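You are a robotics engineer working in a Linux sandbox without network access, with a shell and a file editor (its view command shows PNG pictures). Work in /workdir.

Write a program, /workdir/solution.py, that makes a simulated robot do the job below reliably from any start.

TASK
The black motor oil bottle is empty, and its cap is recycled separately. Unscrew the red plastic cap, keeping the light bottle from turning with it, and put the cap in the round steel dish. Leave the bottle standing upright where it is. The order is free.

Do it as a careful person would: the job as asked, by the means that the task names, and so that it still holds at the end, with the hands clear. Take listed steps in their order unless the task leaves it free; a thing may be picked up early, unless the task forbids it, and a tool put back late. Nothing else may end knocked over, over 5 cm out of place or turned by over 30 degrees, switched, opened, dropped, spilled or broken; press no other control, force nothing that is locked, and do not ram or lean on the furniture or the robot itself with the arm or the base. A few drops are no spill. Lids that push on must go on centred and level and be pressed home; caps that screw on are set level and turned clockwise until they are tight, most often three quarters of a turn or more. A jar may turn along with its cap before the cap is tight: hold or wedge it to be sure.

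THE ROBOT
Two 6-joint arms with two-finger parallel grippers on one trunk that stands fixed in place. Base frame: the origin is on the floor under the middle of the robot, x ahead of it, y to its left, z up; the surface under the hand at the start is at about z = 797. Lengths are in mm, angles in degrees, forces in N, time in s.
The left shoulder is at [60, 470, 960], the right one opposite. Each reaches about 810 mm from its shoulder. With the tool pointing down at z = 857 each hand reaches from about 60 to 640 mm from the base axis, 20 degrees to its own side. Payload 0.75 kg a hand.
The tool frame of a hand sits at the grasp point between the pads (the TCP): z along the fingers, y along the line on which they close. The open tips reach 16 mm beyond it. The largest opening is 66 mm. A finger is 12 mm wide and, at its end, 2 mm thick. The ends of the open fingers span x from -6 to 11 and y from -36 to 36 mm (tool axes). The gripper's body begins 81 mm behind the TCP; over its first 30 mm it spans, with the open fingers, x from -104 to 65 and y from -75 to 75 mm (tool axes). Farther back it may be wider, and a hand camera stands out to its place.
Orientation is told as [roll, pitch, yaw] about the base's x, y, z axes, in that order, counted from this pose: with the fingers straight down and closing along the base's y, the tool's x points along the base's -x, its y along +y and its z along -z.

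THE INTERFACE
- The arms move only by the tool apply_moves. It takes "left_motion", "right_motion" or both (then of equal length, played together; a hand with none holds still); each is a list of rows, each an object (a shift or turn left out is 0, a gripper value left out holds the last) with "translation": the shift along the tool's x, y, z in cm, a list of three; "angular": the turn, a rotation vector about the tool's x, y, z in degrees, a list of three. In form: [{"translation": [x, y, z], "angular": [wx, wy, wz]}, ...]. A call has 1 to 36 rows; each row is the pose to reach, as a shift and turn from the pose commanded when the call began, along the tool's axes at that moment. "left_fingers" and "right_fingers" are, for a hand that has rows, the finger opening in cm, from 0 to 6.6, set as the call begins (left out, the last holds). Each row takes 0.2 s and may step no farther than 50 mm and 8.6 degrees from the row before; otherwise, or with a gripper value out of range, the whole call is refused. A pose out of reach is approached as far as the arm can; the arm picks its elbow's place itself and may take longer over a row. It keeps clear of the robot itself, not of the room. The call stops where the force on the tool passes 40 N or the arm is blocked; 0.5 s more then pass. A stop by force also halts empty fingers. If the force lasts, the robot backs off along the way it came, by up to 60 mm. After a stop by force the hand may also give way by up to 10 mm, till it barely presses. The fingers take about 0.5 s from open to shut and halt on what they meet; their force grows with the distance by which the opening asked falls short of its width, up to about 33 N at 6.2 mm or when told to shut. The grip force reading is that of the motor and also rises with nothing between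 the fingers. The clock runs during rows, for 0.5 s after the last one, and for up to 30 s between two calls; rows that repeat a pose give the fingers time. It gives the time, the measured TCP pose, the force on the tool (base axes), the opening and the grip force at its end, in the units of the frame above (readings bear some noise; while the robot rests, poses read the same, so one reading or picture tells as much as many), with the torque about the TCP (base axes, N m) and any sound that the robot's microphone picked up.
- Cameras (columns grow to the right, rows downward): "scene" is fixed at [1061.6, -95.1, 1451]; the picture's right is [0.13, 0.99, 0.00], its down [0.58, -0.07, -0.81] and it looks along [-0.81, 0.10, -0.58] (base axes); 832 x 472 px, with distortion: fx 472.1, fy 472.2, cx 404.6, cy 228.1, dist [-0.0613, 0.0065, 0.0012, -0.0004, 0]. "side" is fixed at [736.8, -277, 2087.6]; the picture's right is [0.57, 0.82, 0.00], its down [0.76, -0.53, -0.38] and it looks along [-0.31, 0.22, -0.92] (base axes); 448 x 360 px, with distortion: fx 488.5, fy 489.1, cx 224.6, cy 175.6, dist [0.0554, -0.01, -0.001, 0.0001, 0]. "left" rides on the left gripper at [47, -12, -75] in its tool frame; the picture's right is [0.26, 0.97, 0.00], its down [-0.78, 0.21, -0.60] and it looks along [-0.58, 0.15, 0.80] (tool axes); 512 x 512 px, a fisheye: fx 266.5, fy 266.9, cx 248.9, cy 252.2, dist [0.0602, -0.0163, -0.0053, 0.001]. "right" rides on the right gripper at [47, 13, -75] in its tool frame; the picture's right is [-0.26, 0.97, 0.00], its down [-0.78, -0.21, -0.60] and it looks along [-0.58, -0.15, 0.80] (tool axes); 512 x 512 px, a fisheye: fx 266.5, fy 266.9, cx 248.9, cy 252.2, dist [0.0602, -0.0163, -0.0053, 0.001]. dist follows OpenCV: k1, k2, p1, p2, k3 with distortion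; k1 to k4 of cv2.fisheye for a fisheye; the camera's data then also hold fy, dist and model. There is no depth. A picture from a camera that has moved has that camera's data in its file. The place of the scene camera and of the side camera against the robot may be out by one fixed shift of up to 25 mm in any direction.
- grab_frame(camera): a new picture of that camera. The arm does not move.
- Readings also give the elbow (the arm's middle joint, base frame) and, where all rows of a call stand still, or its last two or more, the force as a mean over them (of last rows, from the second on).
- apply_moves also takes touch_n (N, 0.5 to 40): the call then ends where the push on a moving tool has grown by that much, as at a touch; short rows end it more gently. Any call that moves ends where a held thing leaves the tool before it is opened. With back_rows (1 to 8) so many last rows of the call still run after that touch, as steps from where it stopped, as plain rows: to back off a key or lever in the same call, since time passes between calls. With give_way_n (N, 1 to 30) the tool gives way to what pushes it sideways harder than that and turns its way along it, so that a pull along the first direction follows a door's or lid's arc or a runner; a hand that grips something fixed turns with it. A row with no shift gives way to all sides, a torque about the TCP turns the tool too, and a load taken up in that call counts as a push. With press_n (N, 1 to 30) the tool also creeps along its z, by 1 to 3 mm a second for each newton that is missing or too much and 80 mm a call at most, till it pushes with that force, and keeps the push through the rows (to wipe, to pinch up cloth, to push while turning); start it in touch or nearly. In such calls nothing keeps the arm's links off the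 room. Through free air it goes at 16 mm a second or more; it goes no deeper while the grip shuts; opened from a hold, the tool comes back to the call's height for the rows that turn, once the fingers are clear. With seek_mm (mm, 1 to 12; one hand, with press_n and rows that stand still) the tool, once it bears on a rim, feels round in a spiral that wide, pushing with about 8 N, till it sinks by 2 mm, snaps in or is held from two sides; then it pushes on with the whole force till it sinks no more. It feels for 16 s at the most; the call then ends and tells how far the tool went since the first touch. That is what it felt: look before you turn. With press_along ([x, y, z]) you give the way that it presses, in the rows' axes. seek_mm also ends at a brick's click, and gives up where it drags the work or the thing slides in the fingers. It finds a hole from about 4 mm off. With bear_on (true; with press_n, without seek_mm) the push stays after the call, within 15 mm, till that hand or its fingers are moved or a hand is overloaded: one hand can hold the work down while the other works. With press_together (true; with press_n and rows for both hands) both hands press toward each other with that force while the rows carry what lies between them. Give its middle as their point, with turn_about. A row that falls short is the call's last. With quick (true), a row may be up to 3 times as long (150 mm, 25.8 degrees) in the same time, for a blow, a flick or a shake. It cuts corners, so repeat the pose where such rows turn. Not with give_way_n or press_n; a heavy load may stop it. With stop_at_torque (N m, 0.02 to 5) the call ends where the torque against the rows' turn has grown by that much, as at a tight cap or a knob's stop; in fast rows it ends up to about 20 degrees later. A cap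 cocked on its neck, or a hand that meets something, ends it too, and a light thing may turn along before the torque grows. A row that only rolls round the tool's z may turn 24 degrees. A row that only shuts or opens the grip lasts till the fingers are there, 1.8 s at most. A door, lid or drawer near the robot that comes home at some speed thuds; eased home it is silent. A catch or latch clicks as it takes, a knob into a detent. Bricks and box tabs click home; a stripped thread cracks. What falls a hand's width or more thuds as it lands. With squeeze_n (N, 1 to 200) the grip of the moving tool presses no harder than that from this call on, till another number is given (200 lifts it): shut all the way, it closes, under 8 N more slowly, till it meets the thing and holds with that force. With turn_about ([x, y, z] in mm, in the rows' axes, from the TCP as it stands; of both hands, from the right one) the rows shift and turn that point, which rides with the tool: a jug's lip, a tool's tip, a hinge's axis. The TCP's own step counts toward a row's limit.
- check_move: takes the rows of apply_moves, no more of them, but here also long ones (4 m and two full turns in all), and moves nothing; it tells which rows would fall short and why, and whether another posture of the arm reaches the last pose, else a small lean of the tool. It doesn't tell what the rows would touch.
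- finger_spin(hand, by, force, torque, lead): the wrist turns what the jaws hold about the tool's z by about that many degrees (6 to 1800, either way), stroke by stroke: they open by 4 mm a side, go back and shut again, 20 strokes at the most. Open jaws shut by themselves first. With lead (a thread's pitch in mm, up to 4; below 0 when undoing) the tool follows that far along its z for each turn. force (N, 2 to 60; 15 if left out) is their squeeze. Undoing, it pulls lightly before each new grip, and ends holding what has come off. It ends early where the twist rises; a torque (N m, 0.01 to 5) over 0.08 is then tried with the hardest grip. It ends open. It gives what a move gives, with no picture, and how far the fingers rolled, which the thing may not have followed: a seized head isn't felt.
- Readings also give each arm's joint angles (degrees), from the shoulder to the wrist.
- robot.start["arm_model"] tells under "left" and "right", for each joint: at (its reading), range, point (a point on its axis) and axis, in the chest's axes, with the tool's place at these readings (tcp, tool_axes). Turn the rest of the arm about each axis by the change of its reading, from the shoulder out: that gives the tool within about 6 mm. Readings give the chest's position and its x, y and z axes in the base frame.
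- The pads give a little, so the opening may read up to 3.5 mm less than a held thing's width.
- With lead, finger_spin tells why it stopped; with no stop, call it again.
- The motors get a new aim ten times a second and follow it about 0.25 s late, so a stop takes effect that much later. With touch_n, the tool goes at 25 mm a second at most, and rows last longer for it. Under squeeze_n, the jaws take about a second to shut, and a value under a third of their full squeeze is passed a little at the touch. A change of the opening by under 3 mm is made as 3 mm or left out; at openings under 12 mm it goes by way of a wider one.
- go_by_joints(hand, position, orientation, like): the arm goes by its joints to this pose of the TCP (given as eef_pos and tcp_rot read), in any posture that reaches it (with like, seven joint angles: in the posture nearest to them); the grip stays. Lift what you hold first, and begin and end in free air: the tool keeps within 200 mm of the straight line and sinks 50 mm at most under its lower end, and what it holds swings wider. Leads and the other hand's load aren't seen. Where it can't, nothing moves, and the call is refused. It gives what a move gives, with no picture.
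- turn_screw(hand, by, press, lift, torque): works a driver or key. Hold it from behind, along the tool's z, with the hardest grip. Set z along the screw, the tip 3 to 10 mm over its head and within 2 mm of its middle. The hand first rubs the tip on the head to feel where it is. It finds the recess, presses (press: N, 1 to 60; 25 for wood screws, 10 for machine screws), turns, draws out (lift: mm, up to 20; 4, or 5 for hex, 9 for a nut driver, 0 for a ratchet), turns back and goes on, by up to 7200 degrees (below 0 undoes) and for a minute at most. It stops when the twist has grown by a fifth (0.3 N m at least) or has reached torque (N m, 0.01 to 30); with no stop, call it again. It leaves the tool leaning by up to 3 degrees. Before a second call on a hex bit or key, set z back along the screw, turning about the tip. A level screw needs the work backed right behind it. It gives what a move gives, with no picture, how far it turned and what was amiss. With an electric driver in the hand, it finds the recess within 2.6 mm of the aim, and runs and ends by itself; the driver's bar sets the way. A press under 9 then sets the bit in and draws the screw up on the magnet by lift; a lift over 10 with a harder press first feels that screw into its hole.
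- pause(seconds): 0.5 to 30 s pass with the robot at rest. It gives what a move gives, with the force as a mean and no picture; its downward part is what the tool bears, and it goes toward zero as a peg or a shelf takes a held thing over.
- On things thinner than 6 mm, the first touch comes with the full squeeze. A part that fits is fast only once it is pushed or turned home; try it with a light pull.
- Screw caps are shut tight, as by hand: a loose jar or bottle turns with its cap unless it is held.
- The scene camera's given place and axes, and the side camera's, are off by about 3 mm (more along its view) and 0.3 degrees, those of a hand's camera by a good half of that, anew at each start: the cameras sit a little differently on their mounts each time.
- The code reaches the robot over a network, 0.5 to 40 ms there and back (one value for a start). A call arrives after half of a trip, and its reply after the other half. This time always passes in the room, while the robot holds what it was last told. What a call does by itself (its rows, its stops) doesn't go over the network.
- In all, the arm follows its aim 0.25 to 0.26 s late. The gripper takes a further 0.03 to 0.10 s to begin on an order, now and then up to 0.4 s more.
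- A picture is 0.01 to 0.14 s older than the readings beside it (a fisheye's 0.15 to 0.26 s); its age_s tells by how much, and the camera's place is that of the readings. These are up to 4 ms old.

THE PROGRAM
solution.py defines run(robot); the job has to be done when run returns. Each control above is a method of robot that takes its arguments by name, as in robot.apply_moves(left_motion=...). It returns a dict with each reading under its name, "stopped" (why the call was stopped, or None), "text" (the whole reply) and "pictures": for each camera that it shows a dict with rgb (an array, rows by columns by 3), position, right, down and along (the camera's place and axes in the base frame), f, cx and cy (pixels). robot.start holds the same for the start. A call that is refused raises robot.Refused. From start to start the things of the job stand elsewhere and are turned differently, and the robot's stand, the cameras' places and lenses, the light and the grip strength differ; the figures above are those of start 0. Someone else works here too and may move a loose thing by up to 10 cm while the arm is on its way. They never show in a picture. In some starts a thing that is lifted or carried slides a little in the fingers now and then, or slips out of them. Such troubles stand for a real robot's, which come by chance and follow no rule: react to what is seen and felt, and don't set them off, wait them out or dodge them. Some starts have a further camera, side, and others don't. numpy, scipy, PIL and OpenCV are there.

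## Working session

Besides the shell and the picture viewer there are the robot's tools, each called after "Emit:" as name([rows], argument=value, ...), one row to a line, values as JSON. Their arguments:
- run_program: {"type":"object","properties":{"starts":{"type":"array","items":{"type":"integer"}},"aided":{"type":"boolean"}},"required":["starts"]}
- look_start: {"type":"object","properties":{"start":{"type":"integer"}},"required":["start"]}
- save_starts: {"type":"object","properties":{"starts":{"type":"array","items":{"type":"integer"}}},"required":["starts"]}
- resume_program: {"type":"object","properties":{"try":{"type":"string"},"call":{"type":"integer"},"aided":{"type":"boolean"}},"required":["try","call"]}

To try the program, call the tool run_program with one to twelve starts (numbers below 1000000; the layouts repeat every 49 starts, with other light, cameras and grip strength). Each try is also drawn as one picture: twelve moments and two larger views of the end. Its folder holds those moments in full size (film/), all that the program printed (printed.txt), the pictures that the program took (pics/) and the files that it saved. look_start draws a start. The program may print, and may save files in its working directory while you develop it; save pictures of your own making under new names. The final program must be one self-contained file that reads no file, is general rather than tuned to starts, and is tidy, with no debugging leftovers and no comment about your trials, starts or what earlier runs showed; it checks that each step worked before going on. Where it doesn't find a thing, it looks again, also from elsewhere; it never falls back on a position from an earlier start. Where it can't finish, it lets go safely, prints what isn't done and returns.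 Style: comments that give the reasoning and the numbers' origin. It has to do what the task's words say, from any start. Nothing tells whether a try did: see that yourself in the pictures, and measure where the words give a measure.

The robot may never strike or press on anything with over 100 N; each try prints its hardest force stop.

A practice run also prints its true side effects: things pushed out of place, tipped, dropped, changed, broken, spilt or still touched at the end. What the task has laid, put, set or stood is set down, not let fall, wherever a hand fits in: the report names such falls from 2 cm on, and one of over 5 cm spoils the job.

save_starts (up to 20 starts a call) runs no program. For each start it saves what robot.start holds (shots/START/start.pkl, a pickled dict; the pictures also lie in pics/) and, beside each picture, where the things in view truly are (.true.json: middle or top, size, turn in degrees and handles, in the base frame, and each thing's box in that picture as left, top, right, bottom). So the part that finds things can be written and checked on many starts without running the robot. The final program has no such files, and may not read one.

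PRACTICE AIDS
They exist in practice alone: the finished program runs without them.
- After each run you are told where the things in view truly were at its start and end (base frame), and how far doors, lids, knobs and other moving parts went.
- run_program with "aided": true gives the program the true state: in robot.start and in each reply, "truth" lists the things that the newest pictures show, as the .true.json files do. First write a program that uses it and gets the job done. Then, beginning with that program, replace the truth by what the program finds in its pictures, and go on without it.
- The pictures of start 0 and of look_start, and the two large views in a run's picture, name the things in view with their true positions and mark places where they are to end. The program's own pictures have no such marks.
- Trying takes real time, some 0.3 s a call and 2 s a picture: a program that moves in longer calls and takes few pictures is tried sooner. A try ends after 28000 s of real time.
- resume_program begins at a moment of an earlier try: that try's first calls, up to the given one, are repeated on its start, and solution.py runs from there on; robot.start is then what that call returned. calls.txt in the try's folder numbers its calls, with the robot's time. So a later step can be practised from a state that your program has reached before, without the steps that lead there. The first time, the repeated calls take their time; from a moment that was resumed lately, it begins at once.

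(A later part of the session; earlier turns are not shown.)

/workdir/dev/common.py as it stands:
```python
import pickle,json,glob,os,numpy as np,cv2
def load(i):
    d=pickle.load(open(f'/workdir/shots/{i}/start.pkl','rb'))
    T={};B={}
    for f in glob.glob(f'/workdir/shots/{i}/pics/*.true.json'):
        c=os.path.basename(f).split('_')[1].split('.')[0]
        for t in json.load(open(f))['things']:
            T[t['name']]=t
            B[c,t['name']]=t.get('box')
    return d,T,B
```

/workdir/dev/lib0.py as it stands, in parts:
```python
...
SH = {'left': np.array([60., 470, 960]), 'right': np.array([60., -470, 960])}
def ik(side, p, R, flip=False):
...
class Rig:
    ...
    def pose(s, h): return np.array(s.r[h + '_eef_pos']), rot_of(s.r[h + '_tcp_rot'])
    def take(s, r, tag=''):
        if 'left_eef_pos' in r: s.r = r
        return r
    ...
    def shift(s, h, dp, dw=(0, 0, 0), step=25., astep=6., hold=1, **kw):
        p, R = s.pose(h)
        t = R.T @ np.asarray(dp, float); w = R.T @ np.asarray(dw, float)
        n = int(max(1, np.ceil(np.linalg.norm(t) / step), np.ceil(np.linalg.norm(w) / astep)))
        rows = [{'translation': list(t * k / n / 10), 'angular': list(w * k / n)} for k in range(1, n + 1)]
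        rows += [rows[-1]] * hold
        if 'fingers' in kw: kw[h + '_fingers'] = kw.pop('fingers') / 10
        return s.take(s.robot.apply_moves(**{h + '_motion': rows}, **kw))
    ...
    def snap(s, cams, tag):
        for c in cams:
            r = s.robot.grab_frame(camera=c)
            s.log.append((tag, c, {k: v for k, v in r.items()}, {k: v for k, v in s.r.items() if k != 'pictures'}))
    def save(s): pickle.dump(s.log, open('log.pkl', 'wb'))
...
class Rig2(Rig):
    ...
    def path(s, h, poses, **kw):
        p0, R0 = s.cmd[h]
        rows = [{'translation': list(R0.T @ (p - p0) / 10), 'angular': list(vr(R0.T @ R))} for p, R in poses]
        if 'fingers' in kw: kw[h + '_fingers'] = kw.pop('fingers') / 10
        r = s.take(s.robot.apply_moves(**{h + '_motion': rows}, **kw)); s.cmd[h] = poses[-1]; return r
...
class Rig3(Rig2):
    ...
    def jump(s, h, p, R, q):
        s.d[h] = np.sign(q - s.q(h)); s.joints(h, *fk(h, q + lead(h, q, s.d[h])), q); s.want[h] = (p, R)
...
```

```bash
cd /workdir; mkdir -p src; cat > src/a_head.py <<'E'
"""Unscrew the red cap of the oil bottle and put it in the steel dish.

One hand holds the bottle across its thin side where it stands. The other grips the cap
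from aslant and swings round the cap's axis, stroke by stroke, with a light pull after each
stroke to feel whether the cap is off. The cap is then set down in the dish.

Units: mm, degrees, N. A pose is a pair (position, rotation matrix) in the base frame.
"""
import itertools

import cv2
import numpy as np
from scipy.spatial.transform import Rotation

# ----------------------------------------------------------------------------------------
# Geometry
# ----------------------------------------------------------------------------------------

UP = np.array([0.0, 0.0, 1.0])
TOOL_DOWN = np.diag([-1.0, 1.0, -1.0])  # the tool's axes at roll = pitch = yaw = 0


class Trouble(Exception):
    """A step did not work; the message says what was seen or felt."""


def turn(vector):
    """Rotation matrices for rotation vectors in degrees."""
    return Rotation.from_rotvec(np.array(vector, float), degrees=True).as_matrix()


def turn_of(matrix):
    return Rotation.from_matrix(matrix).as_rotvec(degrees=True)


def about(axis, angle):
    """Rotation matrices about the base's x, y or z (axis 0, 1 or 2)."""
    return turn(np.multiply.outer(angle, np.eye(3)[axis]))


def heading(azimuth):
    return about(2, azimuth)[..., 0]


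def azimuth_of(vector):
    return np.degrees(np.arctan2(vector[..., 1], vector[..., 0]))


def aim(azimuth, lean):
    """The tool pointing towards `azimuth`, `lean` from straight down, closing level."""
    return about(2, azimuth) @ about(1, -np.asarray(lean, float)) @ TOOL_DOWN


def wrap(angle, period=360.0):
    return (angle + period / 2) % period - period / 2


def length(vector):
    return np.linalg.norm(vector, axis=-1)


def at_height(point, z):
    return np.array([point[0], point[1], z], float)


E
cat > src/b_view.py <<'E'
# ----------------------------------------------------------------------------------------
# Pictures and outlines
# ----------------------------------------------------------------------------------------

class View:
    """One picture with its camera model and the two channels that the fits work on."""

    def __init__(self, picture):
        self.eye = np.array(picture["position"], float)
        self.axes = np.array([picture["right"], picture["down"], picture["along"]], float)
        self.focal = np.array([picture["f"], picture.get("fy", picture["f"])], float)
        self.centre = np.array([picture["cx"], picture["cy"]], float)
        self.dist = np.array(picture.get("dist", np.zeros(5)), float)
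        self.fisheye = picture.get("model") == "fisheye"
        rgb = cv2.GaussianBlur(np.asarray(picture["rgb"])[..., :3].astype(np.float32), (0, 0), 0.7)
        # Room and table are mostly grey, so the bright pixels give the colour cast.
        grey = rgb.mean(axis=2)
        cast = np.median(rgb[grey >= np.percentile(grey, 60)], axis=0)
        self.rgb = (rgb * (cast.mean() / cast)).astype(np.float32)
        red, green, blue = self.rgb.transpose(2, 0, 1)
        # Ratios do not depend on the light; the added constants calm the grain in the dark.
        self.dark = -np.log(grey + 15)
        self.red = (red - green - np.abs(green - blue)) / (red + green + 20)
        self.free = np.ones(grey.shape, np.uint8)  # 0 where the hand hides the room

    def project(self, points):
        x, y, z = np.moveaxis((np.asarray(points) - self.eye) @ self.axes.T, -1, 0)
        k = self.dist
        if self.fisheye:
            r = np.hypot(x, y) + 1e-9
            t = np.minimum(np.arctan2(r, z), 1.5)
            scale = t * (1 + k[0] * t**2 + k[1] * t**4 + k[2] * t**6 + k[3] * t**8) / r
            u, v = x * scale, y * scale
        else:
            x, y = x / np.maximum(z, 1), y / np.maximum(z, 1)
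            r2 = np.minimum(x * x + y * y, 2.0)  # the polynomial folds back far outside
            scale = 1 + k[0] * r2 + k[1] * r2**2 + k[4] * r2**3
            u = x * scale + 2 * k[2] * x * y + k[3] * (r2 + 2 * x * x)
            v = y * scale + k[2] * (r2 + 2 * y * y) + 2 * k[3] * x * y
        return np.stack([u, v], axis=-1) * self.focal + self.centre

    def ray(self, pixel):
        undistort = cv2.fisheye.undistortPoints if self.fisheye else cv2.undistortPoints
        flat = ((np.asarray(pixel, float) - self.centre) / self.focal).reshape(1, 1, 2)
        ray = np.append(undistort(flat, np.eye(3), self.dist)[0, 0], 1) @ self.axes
        return ray / length(ray)

    def sample(self, channel, pixels):
        pixels = np.clip(pixels, -1e4, 1e4).astype(np.float32)
        return cv2.remap(channel, pixels[..., 0], pixels[..., 1], cv2.INTER_LINEAR)

    def sees(self, pixels):
        return self.sample(self.free, pixels) > 0

    def pixels_per_mm(self, point):
        return self.focal[0] / length(point - self.eye)


class Shape:
    """A body lofted from level rings (z, half length, half width, superellipse exponent)."""

    def __init__(self, rings, step):
        self.rings = rings = np.array(rings, float)
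        along = np.append(0, np.cumsum(length(np.diff(rings[:, :2], axis=0))))
        levels = np.union1d(along, np.arange(step / 2, along[-1], step))
        z, a, b, n = (np.interp(levels, along, column)[:, None] for column in rings.T)
        t = np.linspace(0, 2 * np.pi, 64, endpoint=False)
        r = (np.abs(np.cos(t)) ** n + np.abs(np.sin(t)) ** n) ** (-1 / n)
        self.points = p = np.stack([a * r * np.cos(t), b * r * np.sin(t), z + 0 * t], axis=-1)
        normals = np.cross(np.roll(p, -1, axis=1) - np.roll(p, 1, axis=1), np.gradient(p, axis=0))
        normals[0], normals[-1] = -UP, UP
        self.normals = normals / length(normals)[..., None]

    def contains(self, points, inset):
        x, y, z = np.moveaxis(points, -1, 0)
        a, b, n = (np.interp(z, self.rings[:, 0], column) for column in self.rings.T[1:])
        level = np.abs(x / (a - inset)) ** n + np.abs(y / (b - inset)) ** n
        return (level < 1) & (z > self.rings[0, 0] + inset) & (z < self.rings[-1, 0] - inset)

    def outline(self, eye):
        """Points and normals where the surface turns away from the eye."""
        both = np.concatenate([self.points, self.normals], axis=-1)
        facing = np.sum((self.points - eye) * self.normals, axis=-1)
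        found = []
        for p, q, f, g in ((both, np.roll(both, 1, axis=1), facing, np.roll(facing, 1, axis=1)),
                           (both[1:], both[:-1], facing[1:], facing[:-1])):
            cut = f * g < 0
            found.append(p[cut] + (q[cut] - p[cut]) * (f[cut] / (f[cut] - g[cut]))[:, None])
        found = np.concatenate(found)
        return found[:, :3], found[:, 3:]


# The things, measured in pictures. Bottle and cap share an origin in the middle of the shut
# cap; x runs along the bottle's long side.
TABLE_Z = 797.0
CAP_RADIUS, CAP_HALF_HEIGHT = 20.0, 11.0
CAP_Z = TABLE_Z + 215.0
CAP = Shape([(-11, 19.5, 19.5, 2), (-10.5, 20, 20, 2), (9.5, 20, 20, 2), (11, 18.5, 18.5, 2)], 3.0)
BOTTLE = Shape([(-215, 53, 24.5, 5), (-212, 56.5, 27.5, 5), (-205, 58.5, 29, 5),
                (-70, 58.5, 29, 5), (-62, 58, 29, 5), (-54, 54, 28, 4.5), (-46, 47, 26.5, 4),
                (-38, 38, 24, 3.2), (-30, 29, 21.5, 2.6), (-22, 21, 18.5, 2.2),
                (-14, 17, 17, 2), (8, 17, 17, 2)], 5.0)


def visible_outline(view, pose, shapes):
    """The outline of `shapes` at `pose` that nothing of them hides: points and normals in
    their own frame, and which of these lie on the cap."""
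    eye = (view.eye - pose[0]) @ pose[1]
    found = []
    for shape in shapes:
        points, normals = shape.outline(eye)
        sight = (eye - points) / length(eye - points)[:, None]
        # The cap shows against the bottle, but the bottle does not show against itself.
        steps = np.arange(4 if shape is CAP else -160, 160, 4.0)
        probes = points[:, None] + steps[:, None] * sight[:, None]
        keep = np.ones(len(points), bool)
        for other in shapes:
            if not (shape is CAP and other is CAP):
                inset = 0.7 if other is shape else 0 if shape is CAP else -2
                keep &= ~other.contains(probes, inset).any(axis=1)
        # One point for every 4 mm keeps finely meshed corners from outweighing the rest.
        index = np.flatnonzero(keep)
        index = index[np.unique(np.floor(points[index] / 4), axis=0, return_index=True)[1]]
        found.append((points[index], normals[index], np.full(len(index), shape is CAP)))
    return [np.concatenate(part) for part in zip(*found)]


def find_edges(view, pose, shapes, reach):
    """Looks up to `reach` pixels to both sides of the outline for the step from black or
    from red to the background. Gives the outline points that are in view, their outward
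    directions in the picture, the edges' pixels and their strengths (0 to 1)."""
    points, normals, on_cap = visible_outline(view, pose, shapes)
    pixels = view.project(pose[0] + points @ pose[1].T)
    outward = view.project(pose[0] + (points + 0.5 * normals) @ pose[1].T) - pixels
    outward /= length(outward)[:, None] + 1e-9
    offsets = np.arange(-reach - 2, reach + 2.1, 0.5)
    lines = pixels[:, None] + offsets[:, None] * outward[:, None]
    if not len(lines):
        raise Trouble("no outline is in view")
    # A full edge is a step of 0.15 in redness or of 0.35 in log brightness within 2 pixels.
    profile = np.where(on_cap[:, None], view.sample(view.red, lines) / 0.15,
                       view.sample(view.dark, lines) / 0.35)
    step, offsets = profile[:, :-4] - profile[:, 4:], offsets[2:-2]
    peak = np.zeros_like(step, bool)
    peak[:, 1:-1] = (step[:, 1:-1] >= step[:, :-2]) & (step[:, 1:-1] > step[:, 2:])
    merit = peak * np.tanh(step / 2) * np.exp(-0.5 * (offsets / reach) ** 2)
    best = np.clip(merit.argmax(axis=1), 1, len(offsets) - 2)
    row = np.arange(len(best))
    before, here, after = (step[row, best + i] for i in (-1, 0, 1))
    vertex = np.clip(0.25 * (after - before) / np.maximum(2 * here - before - after, 1e-6), -1, 1)
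    edges = pixels + (offsets[best] + vertex)[:, None] * outward
    strength = peak[row, best] * np.clip(1.25 * here - 0.25, 0, 1)
    seen = view.sees(lines[:, [0, lines.shape[1] // 2, -1]]).all(axis=1)
    return points[seen], outward[seen], edges[seen], strength[seen], on_cap[seen]


class Fit:
    """Fits the pose of `shapes` to the edges in one view, starting from `guess`, which is
    good to `doubt` (three mm values, three degree values about the base's axes).

    pose: the result. support: the number of outline points that lie on an edge; share:
    their part of the outline in view; cap_share: the same for the cap alone."""

    def __init__(self, view, shapes, guess, doubt, reaches=(8, 5, 3, 2)):
        def moved(change):
            return guess[0] + change[:3], turn(change[3:]) @ guess[1]

        def misfit(change):
            position, rotation = moved(change)
            return np.sum((view.project(position + points @ rotation.T) - edges) * outward, axis=1)

        prior = np.diag(1 / np.square(doubt))
        change = np.zeros(6)
        for reach in reaches:
            points, outward, edges, strength, on_cap = find_edges(view, moved(change), shapes, reach)
            for _ in range(3):
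                error = misfit(change)
                slope = np.stack([misfit(change + d) - error for d in np.eye(6) * 0.05], 1) / 0.05
                # Cauchy weights drop foreign edges. Neighbouring points share their errors,
                # so each counts as good to 2 pixels only; the cap's edge is the cleaner one.
                weight = strength * (1 + on_cap) / (1 + (2.5 * error / reach) ** 2) / 2.0**2
                normal = slope.T @ (weight[:, None] * slope) + prior
                change -= np.linalg.solve(normal, slope.T @ (weight * error) + prior @ change)
        self.pose = moved(change)
        self.doubt = np.sqrt(np.diag(np.linalg.inv(normal)))
        slack = max(1.0, 0.7 * view.pixels_per_mm(self.pose[0]))
        hits = strength * np.exp(-0.5 * (misfit(change) / slack) ** 2)
        self.support = hits.sum()
        self.share = self.support / max(len(hits), 20)
        self.cap_share = hits[on_cap].sum() / max(on_cap.sum(), 10)


def red_spots(view, z):
    """Places at height `z` where something red of about the cap's size shows."""
    mask = ((view.red > 0.14) & (view.free > 0)).astype(np.uint8)
    mask = cv2.morphologyEx(mask, cv2.MORPH_OPEN, np.ones((3, 3), np.uint8))
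    count, _, stats, centres = cv2.connectedComponentsWithStats(mask)
    spots = []
    for i in range(1, count):
        ray = view.ray(centres[i])
        distance = (z - view.eye[2]) / (ray[2] - 1e-9)
        if 0 < distance < 2500:
            spot = view.eye + distance * ray
            # Seen from any side the cap covers 880 to 1540 mm2; a part may be hidden.
            slant = 1.0 if view.fisheye else (ray @ view.axes[2]) ** 3
            area = stats[i, cv2.CC_STAT_AREA] * slant / view.pixels_per_mm(spot) ** 2
            if 350 < area < 2600:
                spots.append(spot)
    return spots


E
cat > dev/shape.py <<'E'
import sys; sys.path.insert(0,'dev')
from common import *
exec(open('src/a_head.py').read()+open('src/b_view.py').read())
np.set_printoptions(precision=1,suppress=True,linewidth=200)
def draw(v,pose,shapes,rgb,scale=1):
    im=(255*(rgb[...,::-1]/255.)**0.7).astype(np.uint8).copy(); im=cv2.resize(im,None,fx=scale,fy=scale,interpolation=cv2.INTER_CUBIC)
    pts,_,oc=visible_outline(v,pose,shapes)
    for u in v.project(pose[0]+pts@pose[1].T): cv2.circle(im,tuple(((u+.5)*scale-.5).round().astype(int).tolist()),1,(0,255,0),-1)
    return im
if __name__=='__main__':
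    items=[]
    for run,ks in (('003',(0,1,4,7,10,13)),('006',(0,1,4))):
        L=pickle.load(open(f'runs/{run}_start0/log.pkl','rb'))
        for k in ks:
            tag,c,r,st=L[k]; p=r['pictures'][c]; v=View(p)
            items.append([v,(np.array([384,64,1012.]),about(2,136.)),[8,8,8,4,4,4],p['rgb'],(20,12,8,5,3,3)])
    for i in (4,11,14,16,17,19,20,21,22,35,29,6,13,5):
        d,T,B=load(i); p=d['pictures']['scene']; v=View(p); s=min(red_spots(v,1012),key=lambda s:length(s-T['lid']['centre']))
        items.append([v,(s,about(2,T['lid']['yaw'])),[15,15,15,.3,.3,1],p['rgb'],(5,3,2)])
    from scipy.optimize import least_squares
    rings=BOTTLE.rings.copy()
    for it in range(5):
        data=[]
        for x in items:
            f=Fit(x[0],(BOTTLE,CAP),x[1],x[2],x[4]); pts,out,edges,st,oc=find_edges(x[0],f.pose,(BOTTLE,CAP),4 if x[0].fisheye else 2)
            if it in (0,4) and x[0].fisheye: print(f.pose[0]-x[1][0],turn_of(f.pose[1]@x[1][1].T),f.doubt,'%.0f %.2f %.2f'%(f.support,f.share,f.cap_share))
            m=~oc&(st>.3); data.append((x[0],f.pose,pts[m],out[m],edges[m],st[m])); x.append(f.pose)
        def relift(pts,r0,r1):
            a0,b0,n0=(np.interp(pts[:,2],r0[:,0],c) for c in r0.T[1:]); a,b,n=(np.interp(pts[:,2],r1[:,0],c) for c in r1.T[1:])
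            t=np.arctan2(pts[:,1]/b0,pts[:,0]/a0); r=(abs(np.cos(t))**n+abs(np.sin(t))**n)**(-1/n)
            return np.c_[a*r*np.cos(t),b*r*np.sin(t),pts[:,2]]
        def mk(x):
            r=rings.copy(); r[:,1:]+=x.reshape(-1,3); r[2:4,1:3]=[58.5,29]; r[:3,3]=r[3,3]; r[-2:,3]=2; r[-2:,2]=r[-2:,1]; r[:,3]=np.maximum(r[:,3],2); return r
        def res(x):
            r=mk(x)
            return np.concatenate([np.sum((v.project(P[0]+relift(p,rings,r)@P[1].T)-e)*o,1)*s for v,P,p,o,e,s in data]+[x*.7])
        rings=mk(least_squares(res,np.zeros(len(rings)*3),loss='soft_l1').x); BOTTLE=Shape(rings,5.)
    print(rings)
    o=[draw(x[0],x[-1],(BOTTLE,CAP),x[3])[:340] for x in items[:9]]
    cv2.imwrite('dev/v.png',np.vstack([np.hstack(o[i:i+3]) for i in range(0,9,3)]))
E
time python3 dev/shape.py
```

```text
[ 14.8 -13.4  -4.4] [1.  4.4 1.6] [1.8 1.7 0.5 0.9 0.9 1.3] 46 0.46 0.52
[15.6 -2.   4. ] [-2.8  1.7  0.7] [2.3 1.9 1.3 0.8 0.9 1.2] 75 0.52 0.58
[16.  -3.   5.7] [-1.8  2.5  0.9] [1.4 1.1 1.  0.5 0.6 1.2] 64 0.50 0.58
[ 1.2  5.5 -3.2] [ 1.   1.5 -0.6] [0.5 0.7 0.4 0.4 0.4 2.4] 88 0.71 0.79
[ 3.1  3.5 -0.4] [1.8 0.9 3.3] [0.9 0.3 0.5 0.2 0.5 1.1] 70 0.60 0.66
[-1.8  4.  -3.9] [-0.8  2.5 -5.6] [0.2 0.9 0.5 0.8 0.3 1.2] 69 0.58 0.86
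[13.4 -0.   3.5] [-2.9  1.4  0.5] [1.6 1.4 1.2 0.6 0.6 1.2] 69 0.50 0.45
[11.7  0.3  4.3] [-2.8  1.3 -0.4] [1.3 1.  1.2 0.4 0.5 1.2] 55 0.46 0.36
[ 1.8 -0.3 -2.8] [2.4 1.  3.4] [0.9 0.4 0.5 0.3 0.5 1.5] 64 0.54 0.63
[ 13.3 -11.9  -4.1] [1.1 5.6 0.7] [1.7 1.6 0.5 0.8 0.9 1.3] 67 0.64 0.55
[12.1  0.6  1.7] [-2.5  1.8  1. ] [1.8 1.5 1.  0.6 0.7 1.1] 98 0.69 0.51
[13.5 -1.2  3.7] [-1.8  2.6  0.5] [1.3 1.1 1.  0.4 0.5 1. ] 85 0.65 0.51
[-0.   4.3 -2.4] [ 1.1  1.7 -1.2] [0.5 0.6 0.4 0.4 0.4 2.3] 98 0.83 0.79
[ 3.   3.4 -0.3] [ 2.3  1.  -1.2] [0.9 0.3 0.4 0.2 0.5 1. ] 87 0.73 0.67
[-1.9  3.5 -3.7] [-0.8  2.3 -3.2] [0.2 0.8 0.5 0.6 0.2 0.8] 87 0.74 0.85
[13.1 -0.1  3.6] [-1.9  2.4  0.4] [1.4 1.2 1.  0.5 0.5 1.1] 92 0.65 0.46
[11.6  0.8  3.6] [-1.9  2.6 -0.2] [1.2 1.  1.1 0.4 0.4 1.2] 64 0.52 0.36
[ 1.3 -0.6 -2.2] [2.6 0.9 0.6] [0.8 0.4 0.4 0.2 0.5 1. ] 87 0.71 0.68
[[-215.    52.7   26.9    4.1]
 [-212.    58.8   27.9    4.1]
 [-205.    58.5   29.     4.1]
 [ -70.    58.5   29.     4.1]
 [ -62.    57.3   28.1    3.9]
 [ -54.    52.1   25.6    4.2]
 [ -46.    44.    23.2    3.5]
 [ -38.    35.5   22.5    3.4]
 [ -30.    26.7   23.2    2.7]
 [ -22.    17.    21.5    2.1]
 [ -14.    16.    16.     2. ]
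 [   8.    17.    17.     2. ]]
real	0m5.770s
user	0m8.149s
sys	0m0.380s
```

View /workdir/dev/v.png

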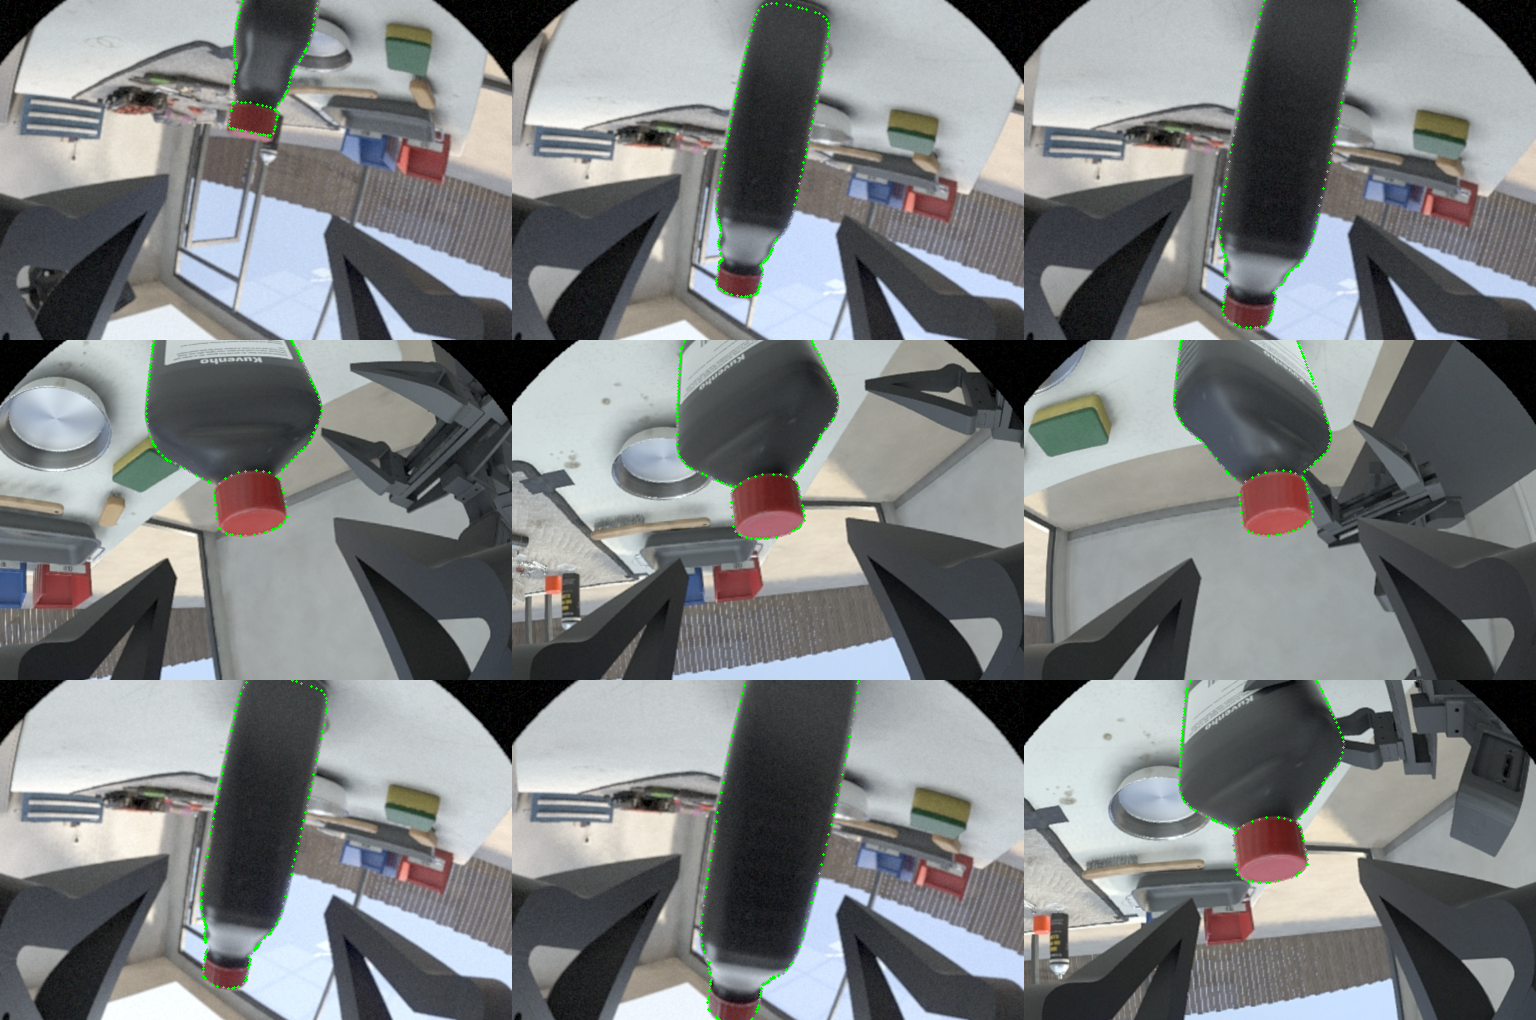

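```bash
cd /workdir; cat > dev/e6.py <<'E'
def run(robot):
    g = Rig3(robot)
    T = {t['name']: t for t in robot.start['truth']}
    c = np.array(T['lid']['centre'])
    for h in ('left', 'right'):
        v = c - SH[h]; a0 = np.degrees(np.arctan2(v[1], v[0])); home = g.pose(h); qh = g.q(h)
        if h == 'left':
            g.jump('right', np.array([300, -350, 1130.]), aim(20, 0), ik('right', np.array([300, -350, 1130.]), aim(20, 0)))
        for lean, z, d in ((0, 1012, 80), (25, 1000, 90), (50, 980, 110), (75, 930, 130)):
            for da in (-50, -25, 0, 25, 50):
                R = aim(a0 + da, lean); p = np.array([c[0], c[1], z]) - d * R[:, 2]
                q = ik(h, p, R, lean > 60)
                if q is None or q[3] < 45 or q[3] > 168 or np.abs(q[4:]).max() > 170 or q[5] > 122: continue
                try:
                    if da == -50 or lean == 75 and da == -25:
                        pu = p - 50 * R[:, 2] * [1, 1, 0]
                        if lean == 75: g.jump(h, pu, R, q)
                    g.jump(h, p, R, q)
                except robot.Refused as e: print(e); continue
                g.take(robot.pause(seconds=.5)); g.snap([h], '%d %d' % (lean, da))
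        p, R = g.pose(h); g.shift(h, -50 * R[:, 2] + [0, 0, 120])
        p = np.array([300, 350 if h == 'left' else -350, 1130.]); R = aim(-20 if h == 'left' else 20, 0); g.jump(h, p, R, ik(h, p, R))
    g.save()
E
cat dev/lib0.py dev/e6.py > solution.py
```

```text
(no output)
```

Emit:
run_program(starts=[3,28], aided=true)

```text
start 3: the program ran to its end; ended at 94 s after 93 calls; force stops 0; side effects: oil tipped; oil was pushed out of place; oil/cap was dropped, not set down; picture: runs/008_start3/film.png
truly, at the start (base frame, mm): motor oil bottle middle [363.0, 43.0, 908.0], turned -174.0 degrees; lid middle [363.0, 43.0, 1012.0], turned -174.0 degrees; steel parts dish middle [576.0, -47.0, 818.0], turned 153.0 degrees
truly, at the end (base frame, mm): motor oil bottle middle [392.0, 62.0, 826.0], turned 166.0 degrees; lid middle [418.0, 163.0, 826.0], turned 166.0 degrees; steel parts dish middle [576.0, -47.0, 818.0], turned 153.0 degrees

start 28: the program ran to its end; ended at 88 s after 87 calls; force stops 0; side effects: oil tipped; oil was pushed out of place; picture: runs/008_start28/film.png
truly, at the start (base frame, mm): motor oil bottle middle [405.0, -1.0, 908.0], turned -101.0 degrees; lid middle [405.0, -1.0, 1012.0], turned -101.0 degrees; steel parts dish middle [660.0, -146.0, 818.0], turned 148.0 degrees
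truly, at the end (base frame, mm): motor oil bottle middle [379.0, -1.0, 855.0], turned 146.0 degrees; lid middle [443.0, 80.0, 856.0], turned 146.0 degrees; steel parts dish middle [660.0, -146.0, 818.0], turned 148.0 degrees
```

```bash
cd /workdir; cat > dev/shape2.py <<'E'
import sys; sys.path.insert(0,'dev')
from common import *
exec(open('src/a_head.py').read()+open('src/b_view.py').read())
from scipy.optimize import least_squares
from scipy.sparse import lil_matrix
np.set_printoptions(precision=1,suppress=True,linewidth=200)
def draw(v,pose,shapes,rgb,scale=1):
    im=(255*(rgb[...,::-1]/255.)**0.7).astype(np.uint8).copy(); im=cv2.resize(im,None,fx=scale,fy=scale,interpolation=cv2.INTER_CUBIC)
    pts,_,oc=visible_outline(v,pose,shapes)
    for u in v.project(pose[0]+pts@pose[1].T): cv2.circle(im,tuple(((u+.5)*scale-.5).round().astype(int).tolist()),1,(0,255,0),-1)
    return im
items=[]
for run in ('003_start0','008_start3','008_start28'):
    L=pickle.load(open(f'runs/{run}/log.pkl','rb')); n=0
    for k,(tag,c,r,st) in enumerate(L):
        T={t['name']:t for t in r['truth']}
        if c not in('left','right') or 'lid' not in T: continue
        if T['lid']['tilt']>0: print(run,'knocked at',k,tag,c); break
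        if run[:3]=='003' and k not in (0,1,4,7,10,13): continue
        p=r['pictures'][c]; v=View(p); yy,xx=np.mgrid[:512,:512]; v.free[(np.hypot(xx-249,yy-252)>275)]=0
        items.append([v,(np.array(T['lid']['centre']),about(2,T['lid']['yaw'])),[8,8,8,4,4,3],p['rgb'],(20,12,8,5,3,3),run+' '+c+' '+tag])
nh=len(items)
for i in (4,11,14,16,17,19,20,21,22,35,29,6,13,5):
    d,T,B=load(i); p=d['pictures']['scene']; v=View(p); s=min(red_spots(v,1012),key=lambda s:length(s-T['lid']['centre']))
    items.append([v,(s,about(2,T['lid']['yaw'])),[15,15,15,.3,.3,1],p['rgb'],(5,3,2),str(i)])
rings=BOTTLE.rings.copy()
def relift(pts,r0,r1):
    a0,b0,n0=(np.interp(pts[:,2],r0[:,0],c) for c in r0.T[1:]); a,b,n=(np.interp(pts[:,2],r1[:,0],c) for c in r1.T[1:])
    t=np.arctan2(pts[:,1]/b0,pts[:,0]/a0); r=(abs(np.cos(t))**n+abs(np.sin(t))**n)**(-1/n)
    return np.c_[a*r*np.cos(t),b*r*np.sin(t),pts[:,2]]
for it in range(5):
    data=[]
    for x in items:
        f=Fit(x[0],(BOTTLE,CAP),x[1],x[2],x[4]); pts,out,edges,st,oc=find_edges(x[0],f.pose,(BOTTLE,CAP),4 if x[0].fisheye else 2)
        if it==4 and x[0].fisheye: print(x[5],f.pose[0]-x[1][0],turn_of(f.pose[1]@x[1][1].T),'%.0f %.2f %.2f'%(f.support,f.share,f.cap_share))
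        m=st>.3; x.append(f.pose)
        if f.share>.35: data.append((x[0],f.pose,pts[m],out[m],edges[m],st[m],oc[m],x[1],np.array(x[2])))
    if it==4: break
    N=len(rings)*3+2
    def mk(x):
        r=rings.copy(); r[:,1:]+=x[:N-2].reshape(-1,3); r[3,1:]=r[2,1:]; r[:2,3]=r[2,3]; r[-2:,3]=2; r[-2:,2]=r[-2:,1]=r[-1,1]; r[:,3]=np.maximum(r[:,3],2); return r
    def res(x):
        r=mk(x); o=[]
        for i,(v,P,p,ou,e,s,oc,G,db) in enumerate(data):
            c=x[N+6*i:N+6*i+6]; R=turn(c[3:])@P[1]
            pp=np.where(oc[:,None],p*[1+x[N-2]/20,1+x[N-2]/20,1+x[N-1]/11],relift(p,rings,r))
            o+=[np.sum((v.project(P[0]+c[:3]+pp@R.T)-e)*ou,1)*s, 2*np.r_[P[0]+c[:3]-G[0],turn_of(R@G[1].T)]/db]
        return np.concatenate(o+[x[:N]*.5, np.diff(r[4:-1,1:],2,axis=0).ravel()*1.0])
    x0=np.zeros(N+6*len(data)); S=lil_matrix((len(res(x0)),len(x0))); S[:,:N]=1; k=0
    for i,d in enumerate(data): n=len(d[2])+6; S[k:k+n,N+6*i:N+6*i+6]=1; k+=n
    x=least_squares(res,x0,loss='soft_l1',jac_sparsity=S,max_nfev=15,diff_step=None).x
    rings=mk(x); BOTTLE=Shape(rings,5.); print('cap',x[N-2:N], rings[2])
print(rings)
sel=items[:nh][::max(1,nh//12)][:12]
o=[cv2.resize(draw(x[0],x[-1],(BOTTLE,CAP),x[3])[:400,56:456],(400,400)) for x in sel]
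cv2.imwrite('dev/v.png',np.vstack([np.hstack(o[i:i+4]) for i in range(0,len(o)-3,4)]))
E
time python3 dev/shape2.py
```

```text
008_start3 knocked at 10 75 -50 left
008_start28 knocked at 8 75 -50 left
cap [-0.8  1.2] [-205.    58.4   28.1    4.4]
cap [-0.8  1.2] [-205.    58.6   27.2    4.7]
cap [-0.8  1.2] [-205.    58.4   26.7    4.9]
cap [-0.8  1.2] [-205.    58.3   26.6    5. ]
003_start0 left high [ 6.6 -5.3 -2.4] [1.9 7.1 1.3] 59 0.62 0.56
003_start0 left pre [ 9.3  2.7 -0.3] [-1.1  3.9  0.7] 98 0.68 0.46
003_start0 left near [ 9.5  2.  -0. ] [-1.   3.9  0.4] 70 0.54 0.41
003_start0 right cap [-0.2  4.1 -2.2] [ 1.1  1.6 -0.7] 96 0.81 0.78
003_start0 right cap [ 2.6  3.4 -0.1] [ 2.3  1.  -2.1] 86 0.72 0.66
003_start0 right cap [-1.9  3.7 -3.7] [-0.7  2.3 -1.8] 88 0.75 0.85
008_start3 left 25 -50 [ 0.5 -5.9 -0.5] [-0.  -4.  -1.6] 115 0.70 0.71
008_start3 left 25 -25 [-0.2 -6.3  2.5] [ 0.2 -4.2 -1.5] 113 0.69 0.70
008_start3 left 25 0 [-2.1 -7.9  6.8] [ 0.1 -4.2 -3. ] 99 0.57 0.67
008_start3 left 25 25 [ -3.1 -10.9   7.8] [ 0.4 -3.6 -3.1] 86 0.51 0.61
008_start3 left 25 50 [ -3.7 -12.    7.8] [ 0.1 -4.8 -3. ] 82 0.57 0.66
008_start3 left 50 -50 [-2.3 -0.7 -7. ] [ 0.7 -4.6 -0.5] 103 0.75 0.58
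008_start3 left 50 -25 [-2.6 -1.7 -1.6] [ 1.5 -4.7  0.3] 106 0.78 0.54
008_start3 left 50 0 [-9.9 -8.6 10.6] [ 1.  -5.  -3.6] 96 0.68 0.47
008_start3 left 50 25 [ 11.1 -21.1  -2.2] [ 1.7  3.2 -6.7] 27 0.19 0.21
008_start3 left 50 50 [-21.1  12.1   6. ] [-7.5  8.4  7.6] 12 0.10 0.10
008_start28 left 25 -25 [-0.2 -6.3 -2.8] [-4.  -3.7 -4.9] 82 0.50 0.68
008_start28 left 25 0 [-1.3 -3.7 -2.1] [-2.8 -5.7 -2.8] 73 0.41 0.70
008_start28 left 25 25 [-1.4 -2.3 -3.4] [-0.5  1.2 -0. ] 109 0.65 0.66
008_start28 left 50 -50 [ 2.6 -1.2  4.6] [-0.4 -0.2  0.9] 87 0.72 0.54
008_start28 left 50 -25 [ 4.  -2.2  2.2] [-0.4  0.3  0.4] 90 0.65 0.51
008_start28 left 50 0 [ 1.6 -1.3  0.5] [-0.   0.6  0.2] 94 0.73 0.50
008_start28 left 50 25 [-0.7  0.1 -4.4] [-0.1  1.3 -0.3] 103 0.76 0.46
008_start28 left 50 50 [-0.1  0.6 -7.2] [0.4 1.5 0.8] 92 0.69 0.44
[[-215.    53.9   26.     5. ]
 [-212.    57.9   24.8    5. ]
 [-205.    58.3   26.6    5. ]
 [ -70.    58.3   26.6    5. ]
 [ -62.    57.1   27.6    3.9]
 [ -54.    52.    24.6    4.5]
 [ -46.    43.5   21.6    4.2]
 [ -38.    35.    21.4    3.9]
 [ -30.    26.5   22.3    2.8]
 [ -22.    18.9   19.8    2. ]
 [ -14.    15.9   15.9    2. ]
 [   8.    15.9   15.9    2. ]]
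real	0m16.961s
user	0m16.719s
sys	0m0.384s
```

View /workdir/dev/v.png

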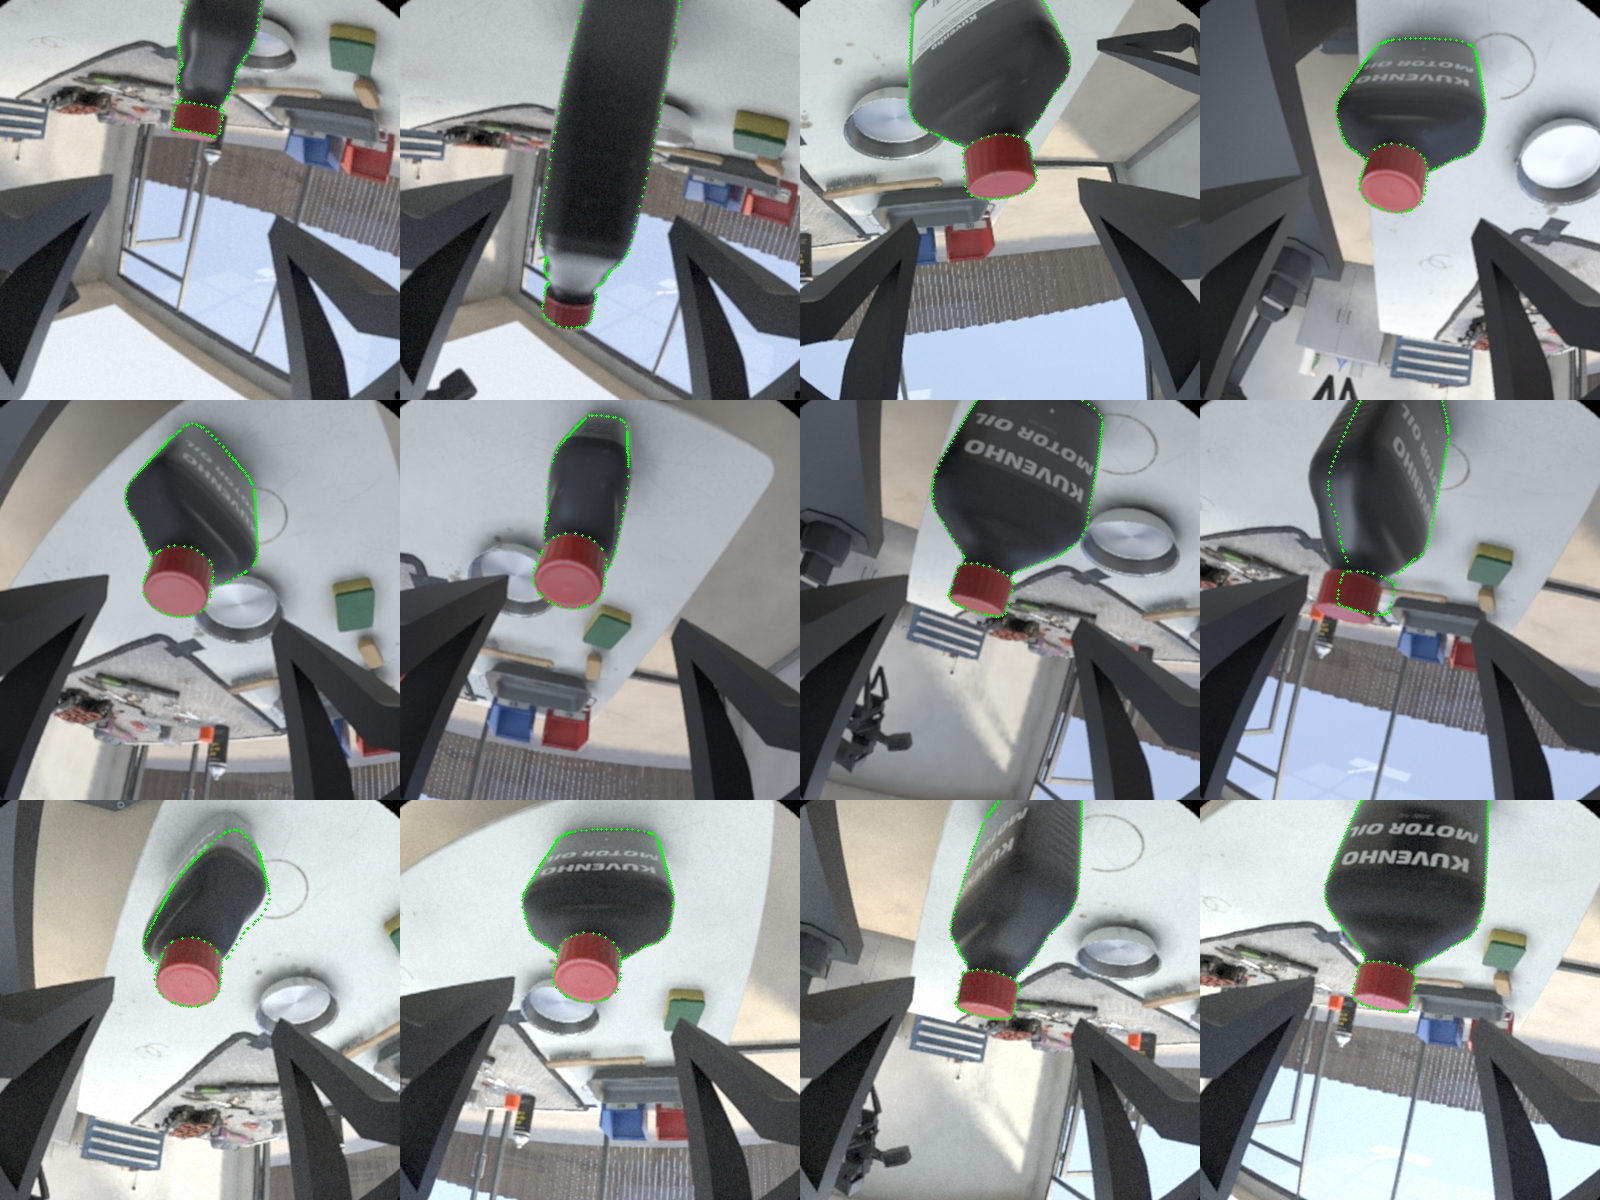

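```bash
cd /workdir; python3 - <<'E'
s=open('src/b_view.py').read()
s=s.replace('''        # Ratios do not depend on the light; the added constants calm the grain in the dark.
        self.dark = -np.log(grey + 15)
        self.red = (red - green - np.abs(green - blue)) / (red + green + 20)
''','''        self.grey = grey
        self.red = red - green
        # This ratio does not depend on the light; orange and wood lose by their yellow part.
        self.redness = (red - green - np.abs(green - blue)) / (red + green + 20)
''')
s=s.replace('''    # A full edge is a step of 0.15 in redness or of 0.35 in log brightness within 2 pixels.
    profile = np.where(on_cap[:, None], view.sample(view.red, lines) / 0.15,
                       view.sample(view.dark, lines) / 0.35)
''','''    # Blur spreads an edge over some 5 pixels, so a full edge is one that changes within 2
    # pixels by 30 % of the cap's red or by 20 % of the brightness around it.
    red, grey = view.sample(view.red, lines), view.sample(view.grey, lines)
    cap_red = max(np.percentile(red[on_cap], 75), 20) if on_cap.any() else 20
    profile = np.where(on_cap[:, None], red / (0.3 * cap_red),
                       -grey / (0.2 * (grey.mean(axis=1, keepdims=True) + 15)))
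''')
s=s.replace("((view.red > 0.14)","((view.redness > 0.14)")
open('src/b_view.py','w').write(s)
s=open('dev/shape2.py').read()
s=s.replace("        items.append([v,(np.array(T['lid']['centre']),about(2,T['lid']['yaw'])),[8,8,8,4,4,3],p['rgb'],(20,12,8,5,3,3),run+' '+c+' '+tag])",
"""        c0=np.array(T['lid']['centre']); u=v.project(c0); m=(v.redness>.14).astype(np.uint8); n_,_,st_,ce=cv2.connectedComponentsWithStats(m)
        u=min([ce[i] for i in range(1,n_) if st_[i,4]>200],key=lambda x:length(x-u)); c1=v.eye+v.ray(u)*length(c0-v.eye)
        items.append([v,(c1,about(2,T['lid']['yaw'])),[8,8,8,4,4,3],p['rgb'],(20,12,8,5,3,3),run+' '+c+' '+tag,c0])""")
s=s.replace("(5,3,2),str(i)])","(5,3,2),str(i),s])").replace("print(x[5],f.pose[0]-x[1][0]","print(x[5],f.pose[0]-x[6]").replace("oc[m],x[1],np.array(x[2])","oc[m],(x[6],x[1][1]),np.array(x[2])")
s=s.replace("BOTTLE=Shape(rings,5.); print('cap',x[N-2:N], rings[2])","BOTTLE=Shape(rings,5.); cr=CAP.rings*[1+x[N-1]/11,1+x[N-2]/20,1+x[N-2]/20,1]; CAP=Shape(cr,3.); print('cap',cr[:,:2].tolist(), rings[2])")
s+='''
o=[]
for x in items[:nh][2::3][:8]:
    u=x[0].project(x[-1][0]); im=draw(x[0],x[-1],(BOTTLE,CAP),x[3],4); o.append(cv2.getRectSubPix(im,(400,400),tuple((u*4).tolist())))
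cv2.imwrite('dev/v.png',np.vstack([np.hstack(o[i:i+4]) for i in range(0,len(o)-3,4)]))
'''
open('dev/shape2.py','w').write(s)
E
python3 dev/shape2.py | cut -c1-200
```

```text
008_start3 knocked at 10 75 -50 left
008_start28 knocked at 8 75 -50 left
cap [[-11.309489121376505, 18.84946117244682], [-10.795421434041208, 19.332780689689045], [9.767286059370617, 19.332780689689045], [11.309489121376505, 17.882822137962364]] [-205.    58.5   28.2    4.
cap [[-11.360074080236025, 18.837356112280577], [-10.843707076588931, 19.320365243364694], [9.810973069294748, 19.320365243364694], [11.360074080236025, 17.87133785011234]] [-205.    58.6   27.8    4.
cap [[-11.385470148556985, 18.792594843565155], [-10.86794877816803, 19.274456249810413], [9.832906037390122, 19.274456249810413], [11.385470148556985, 17.82887203107463]] [-205.    58.5   27.4    4.5
cap [[-11.41531731164697, 18.838457257850685], [-10.896439252026653, 19.321494623436596], [9.85868313278602, 19.321494623436596], [11.41531731164697, 17.87238252667885]] [-205.    58.5   27.2    4.7]
003_start0 left high [ 2.2 -2.1  1.9] [-2.1  2.1  0.8] 88 0.79 0.90
003_start0 left pre [ 7.2  4.5 -0.1] [-1.8  2.9  0.8] 110 0.79 0.73
003_start0 left near [7.5 3.7 0.3] [-2.1  2.9 -0.1] 98 0.75 0.88
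003_start0 right cap [-0.5  3.3 -1.4] [ 1.2  1.8 -1.5] 109 0.92 0.97
003_start0 right cap [1.9 3.4 0.3] [ 2.4  0.5 -2.7] 104 0.84 0.86
003_start0 right cap [-1.7  3.  -2.9] [-1.   2.5 -2.1] 96 0.82 0.96
008_start3 left 25 -50 [ 0.5 -4.7  1.1] [-0.5 -4.1 -1.9] 145 0.86 0.92
008_start3 left 25 -25 [-0.9 -5.   4.3] [-0.1 -4.5 -2. ] 137 0.84 0.92
008_start3 left 25 0 [-2.8 -7.3  8. ] [-0.1 -4.3 -2.9] 131 0.78 0.92
008_start3 left 25 25 [ -4.2 -10.1   9.1] [-2.8 -5.4 -7.4] 102 0.59 0.86
008_start3 left 25 50 [ -4.7 -12.    9.3] [-0.2 -4.  -3.5] 102 0.70 0.84
008_start3 left 50 -50 [-2.7 -1.2 -6.8] [ 1.3 -4.8 -0.8] 128 0.86 0.95
008_start3 left 50 -25 [-3.3 -1.3 -1. ] [ 1.6 -4.9  0.5] 129 0.94 0.95
008_start3 left 50 0 [-9.7 -8.7 10.9] [ 0.6 -4.9 -2.2] 124 0.90 0.95
008_start3 left 50 25 [-15.5 -17.6  10.3] [ 1.1 -2.9 -3.9] 106 0.77 0.76
008_start3 left 50 50 [-13.9 -19.1  10.3] [ 0.7 -1.3 -5.5] 97 0.76 0.83
008_start28 left 25 -25 [-1.1 -3.1  0.7] [-3.1 -2.3  2.8] 101 0.59 0.88
008_start28 left 25 0 [-1.8 -2.6  0.1] [-0.8  0.7  0.1] 129 0.76 0.94
008_start28 left 25 25 [-2.5 -1.8 -1.8] [-0.7  0.6 -0.2] 142 0.85 0.88
008_start28 left 50 -50 [ 2.5 -2.2  4.8] [ 0.5 -0.4  0.9] 114 0.90 0.93
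008_start28 left 50 -25 [ 3.8 -1.3  3. ] [-0.2  0.4  0.6] 126 0.89 0.96
008_start28 left 50 0 [ 1.2 -0.5  1.2] [-0.2  0.6  0.3] 130 0.93 0.95
008_start28 left 50 25 [-1.3  0.3 -3.7] [-0.   1.4  0.2] 130 0.91 0.91
008_start28 left 50 50 [-1.3  0.8 -6.1] [0.2 1.5 0. ] 114 0.81 0.76
[[-215.    55.4   28.3    4.7]
 [-212.    59.1   25.8    4.7]
 [-205.    58.5   27.2    4.7]
 [ -70.    58.5   27.2    4.7]
 [ -62.    56.9   27.8    3.9]
 [ -54.    51.9   24.6    4.4]
 [ -46.    43.2   22.3    3.8]
 [ -38.    34.5   21.6    3.8]
 [ -30.    26.    22.2    2.9]
 [ -22.    19.1   19.2    2. ]
 [ -14.    15.3   15.3    2. ]
 [   8.    15.3   15.3    2. ]]
```

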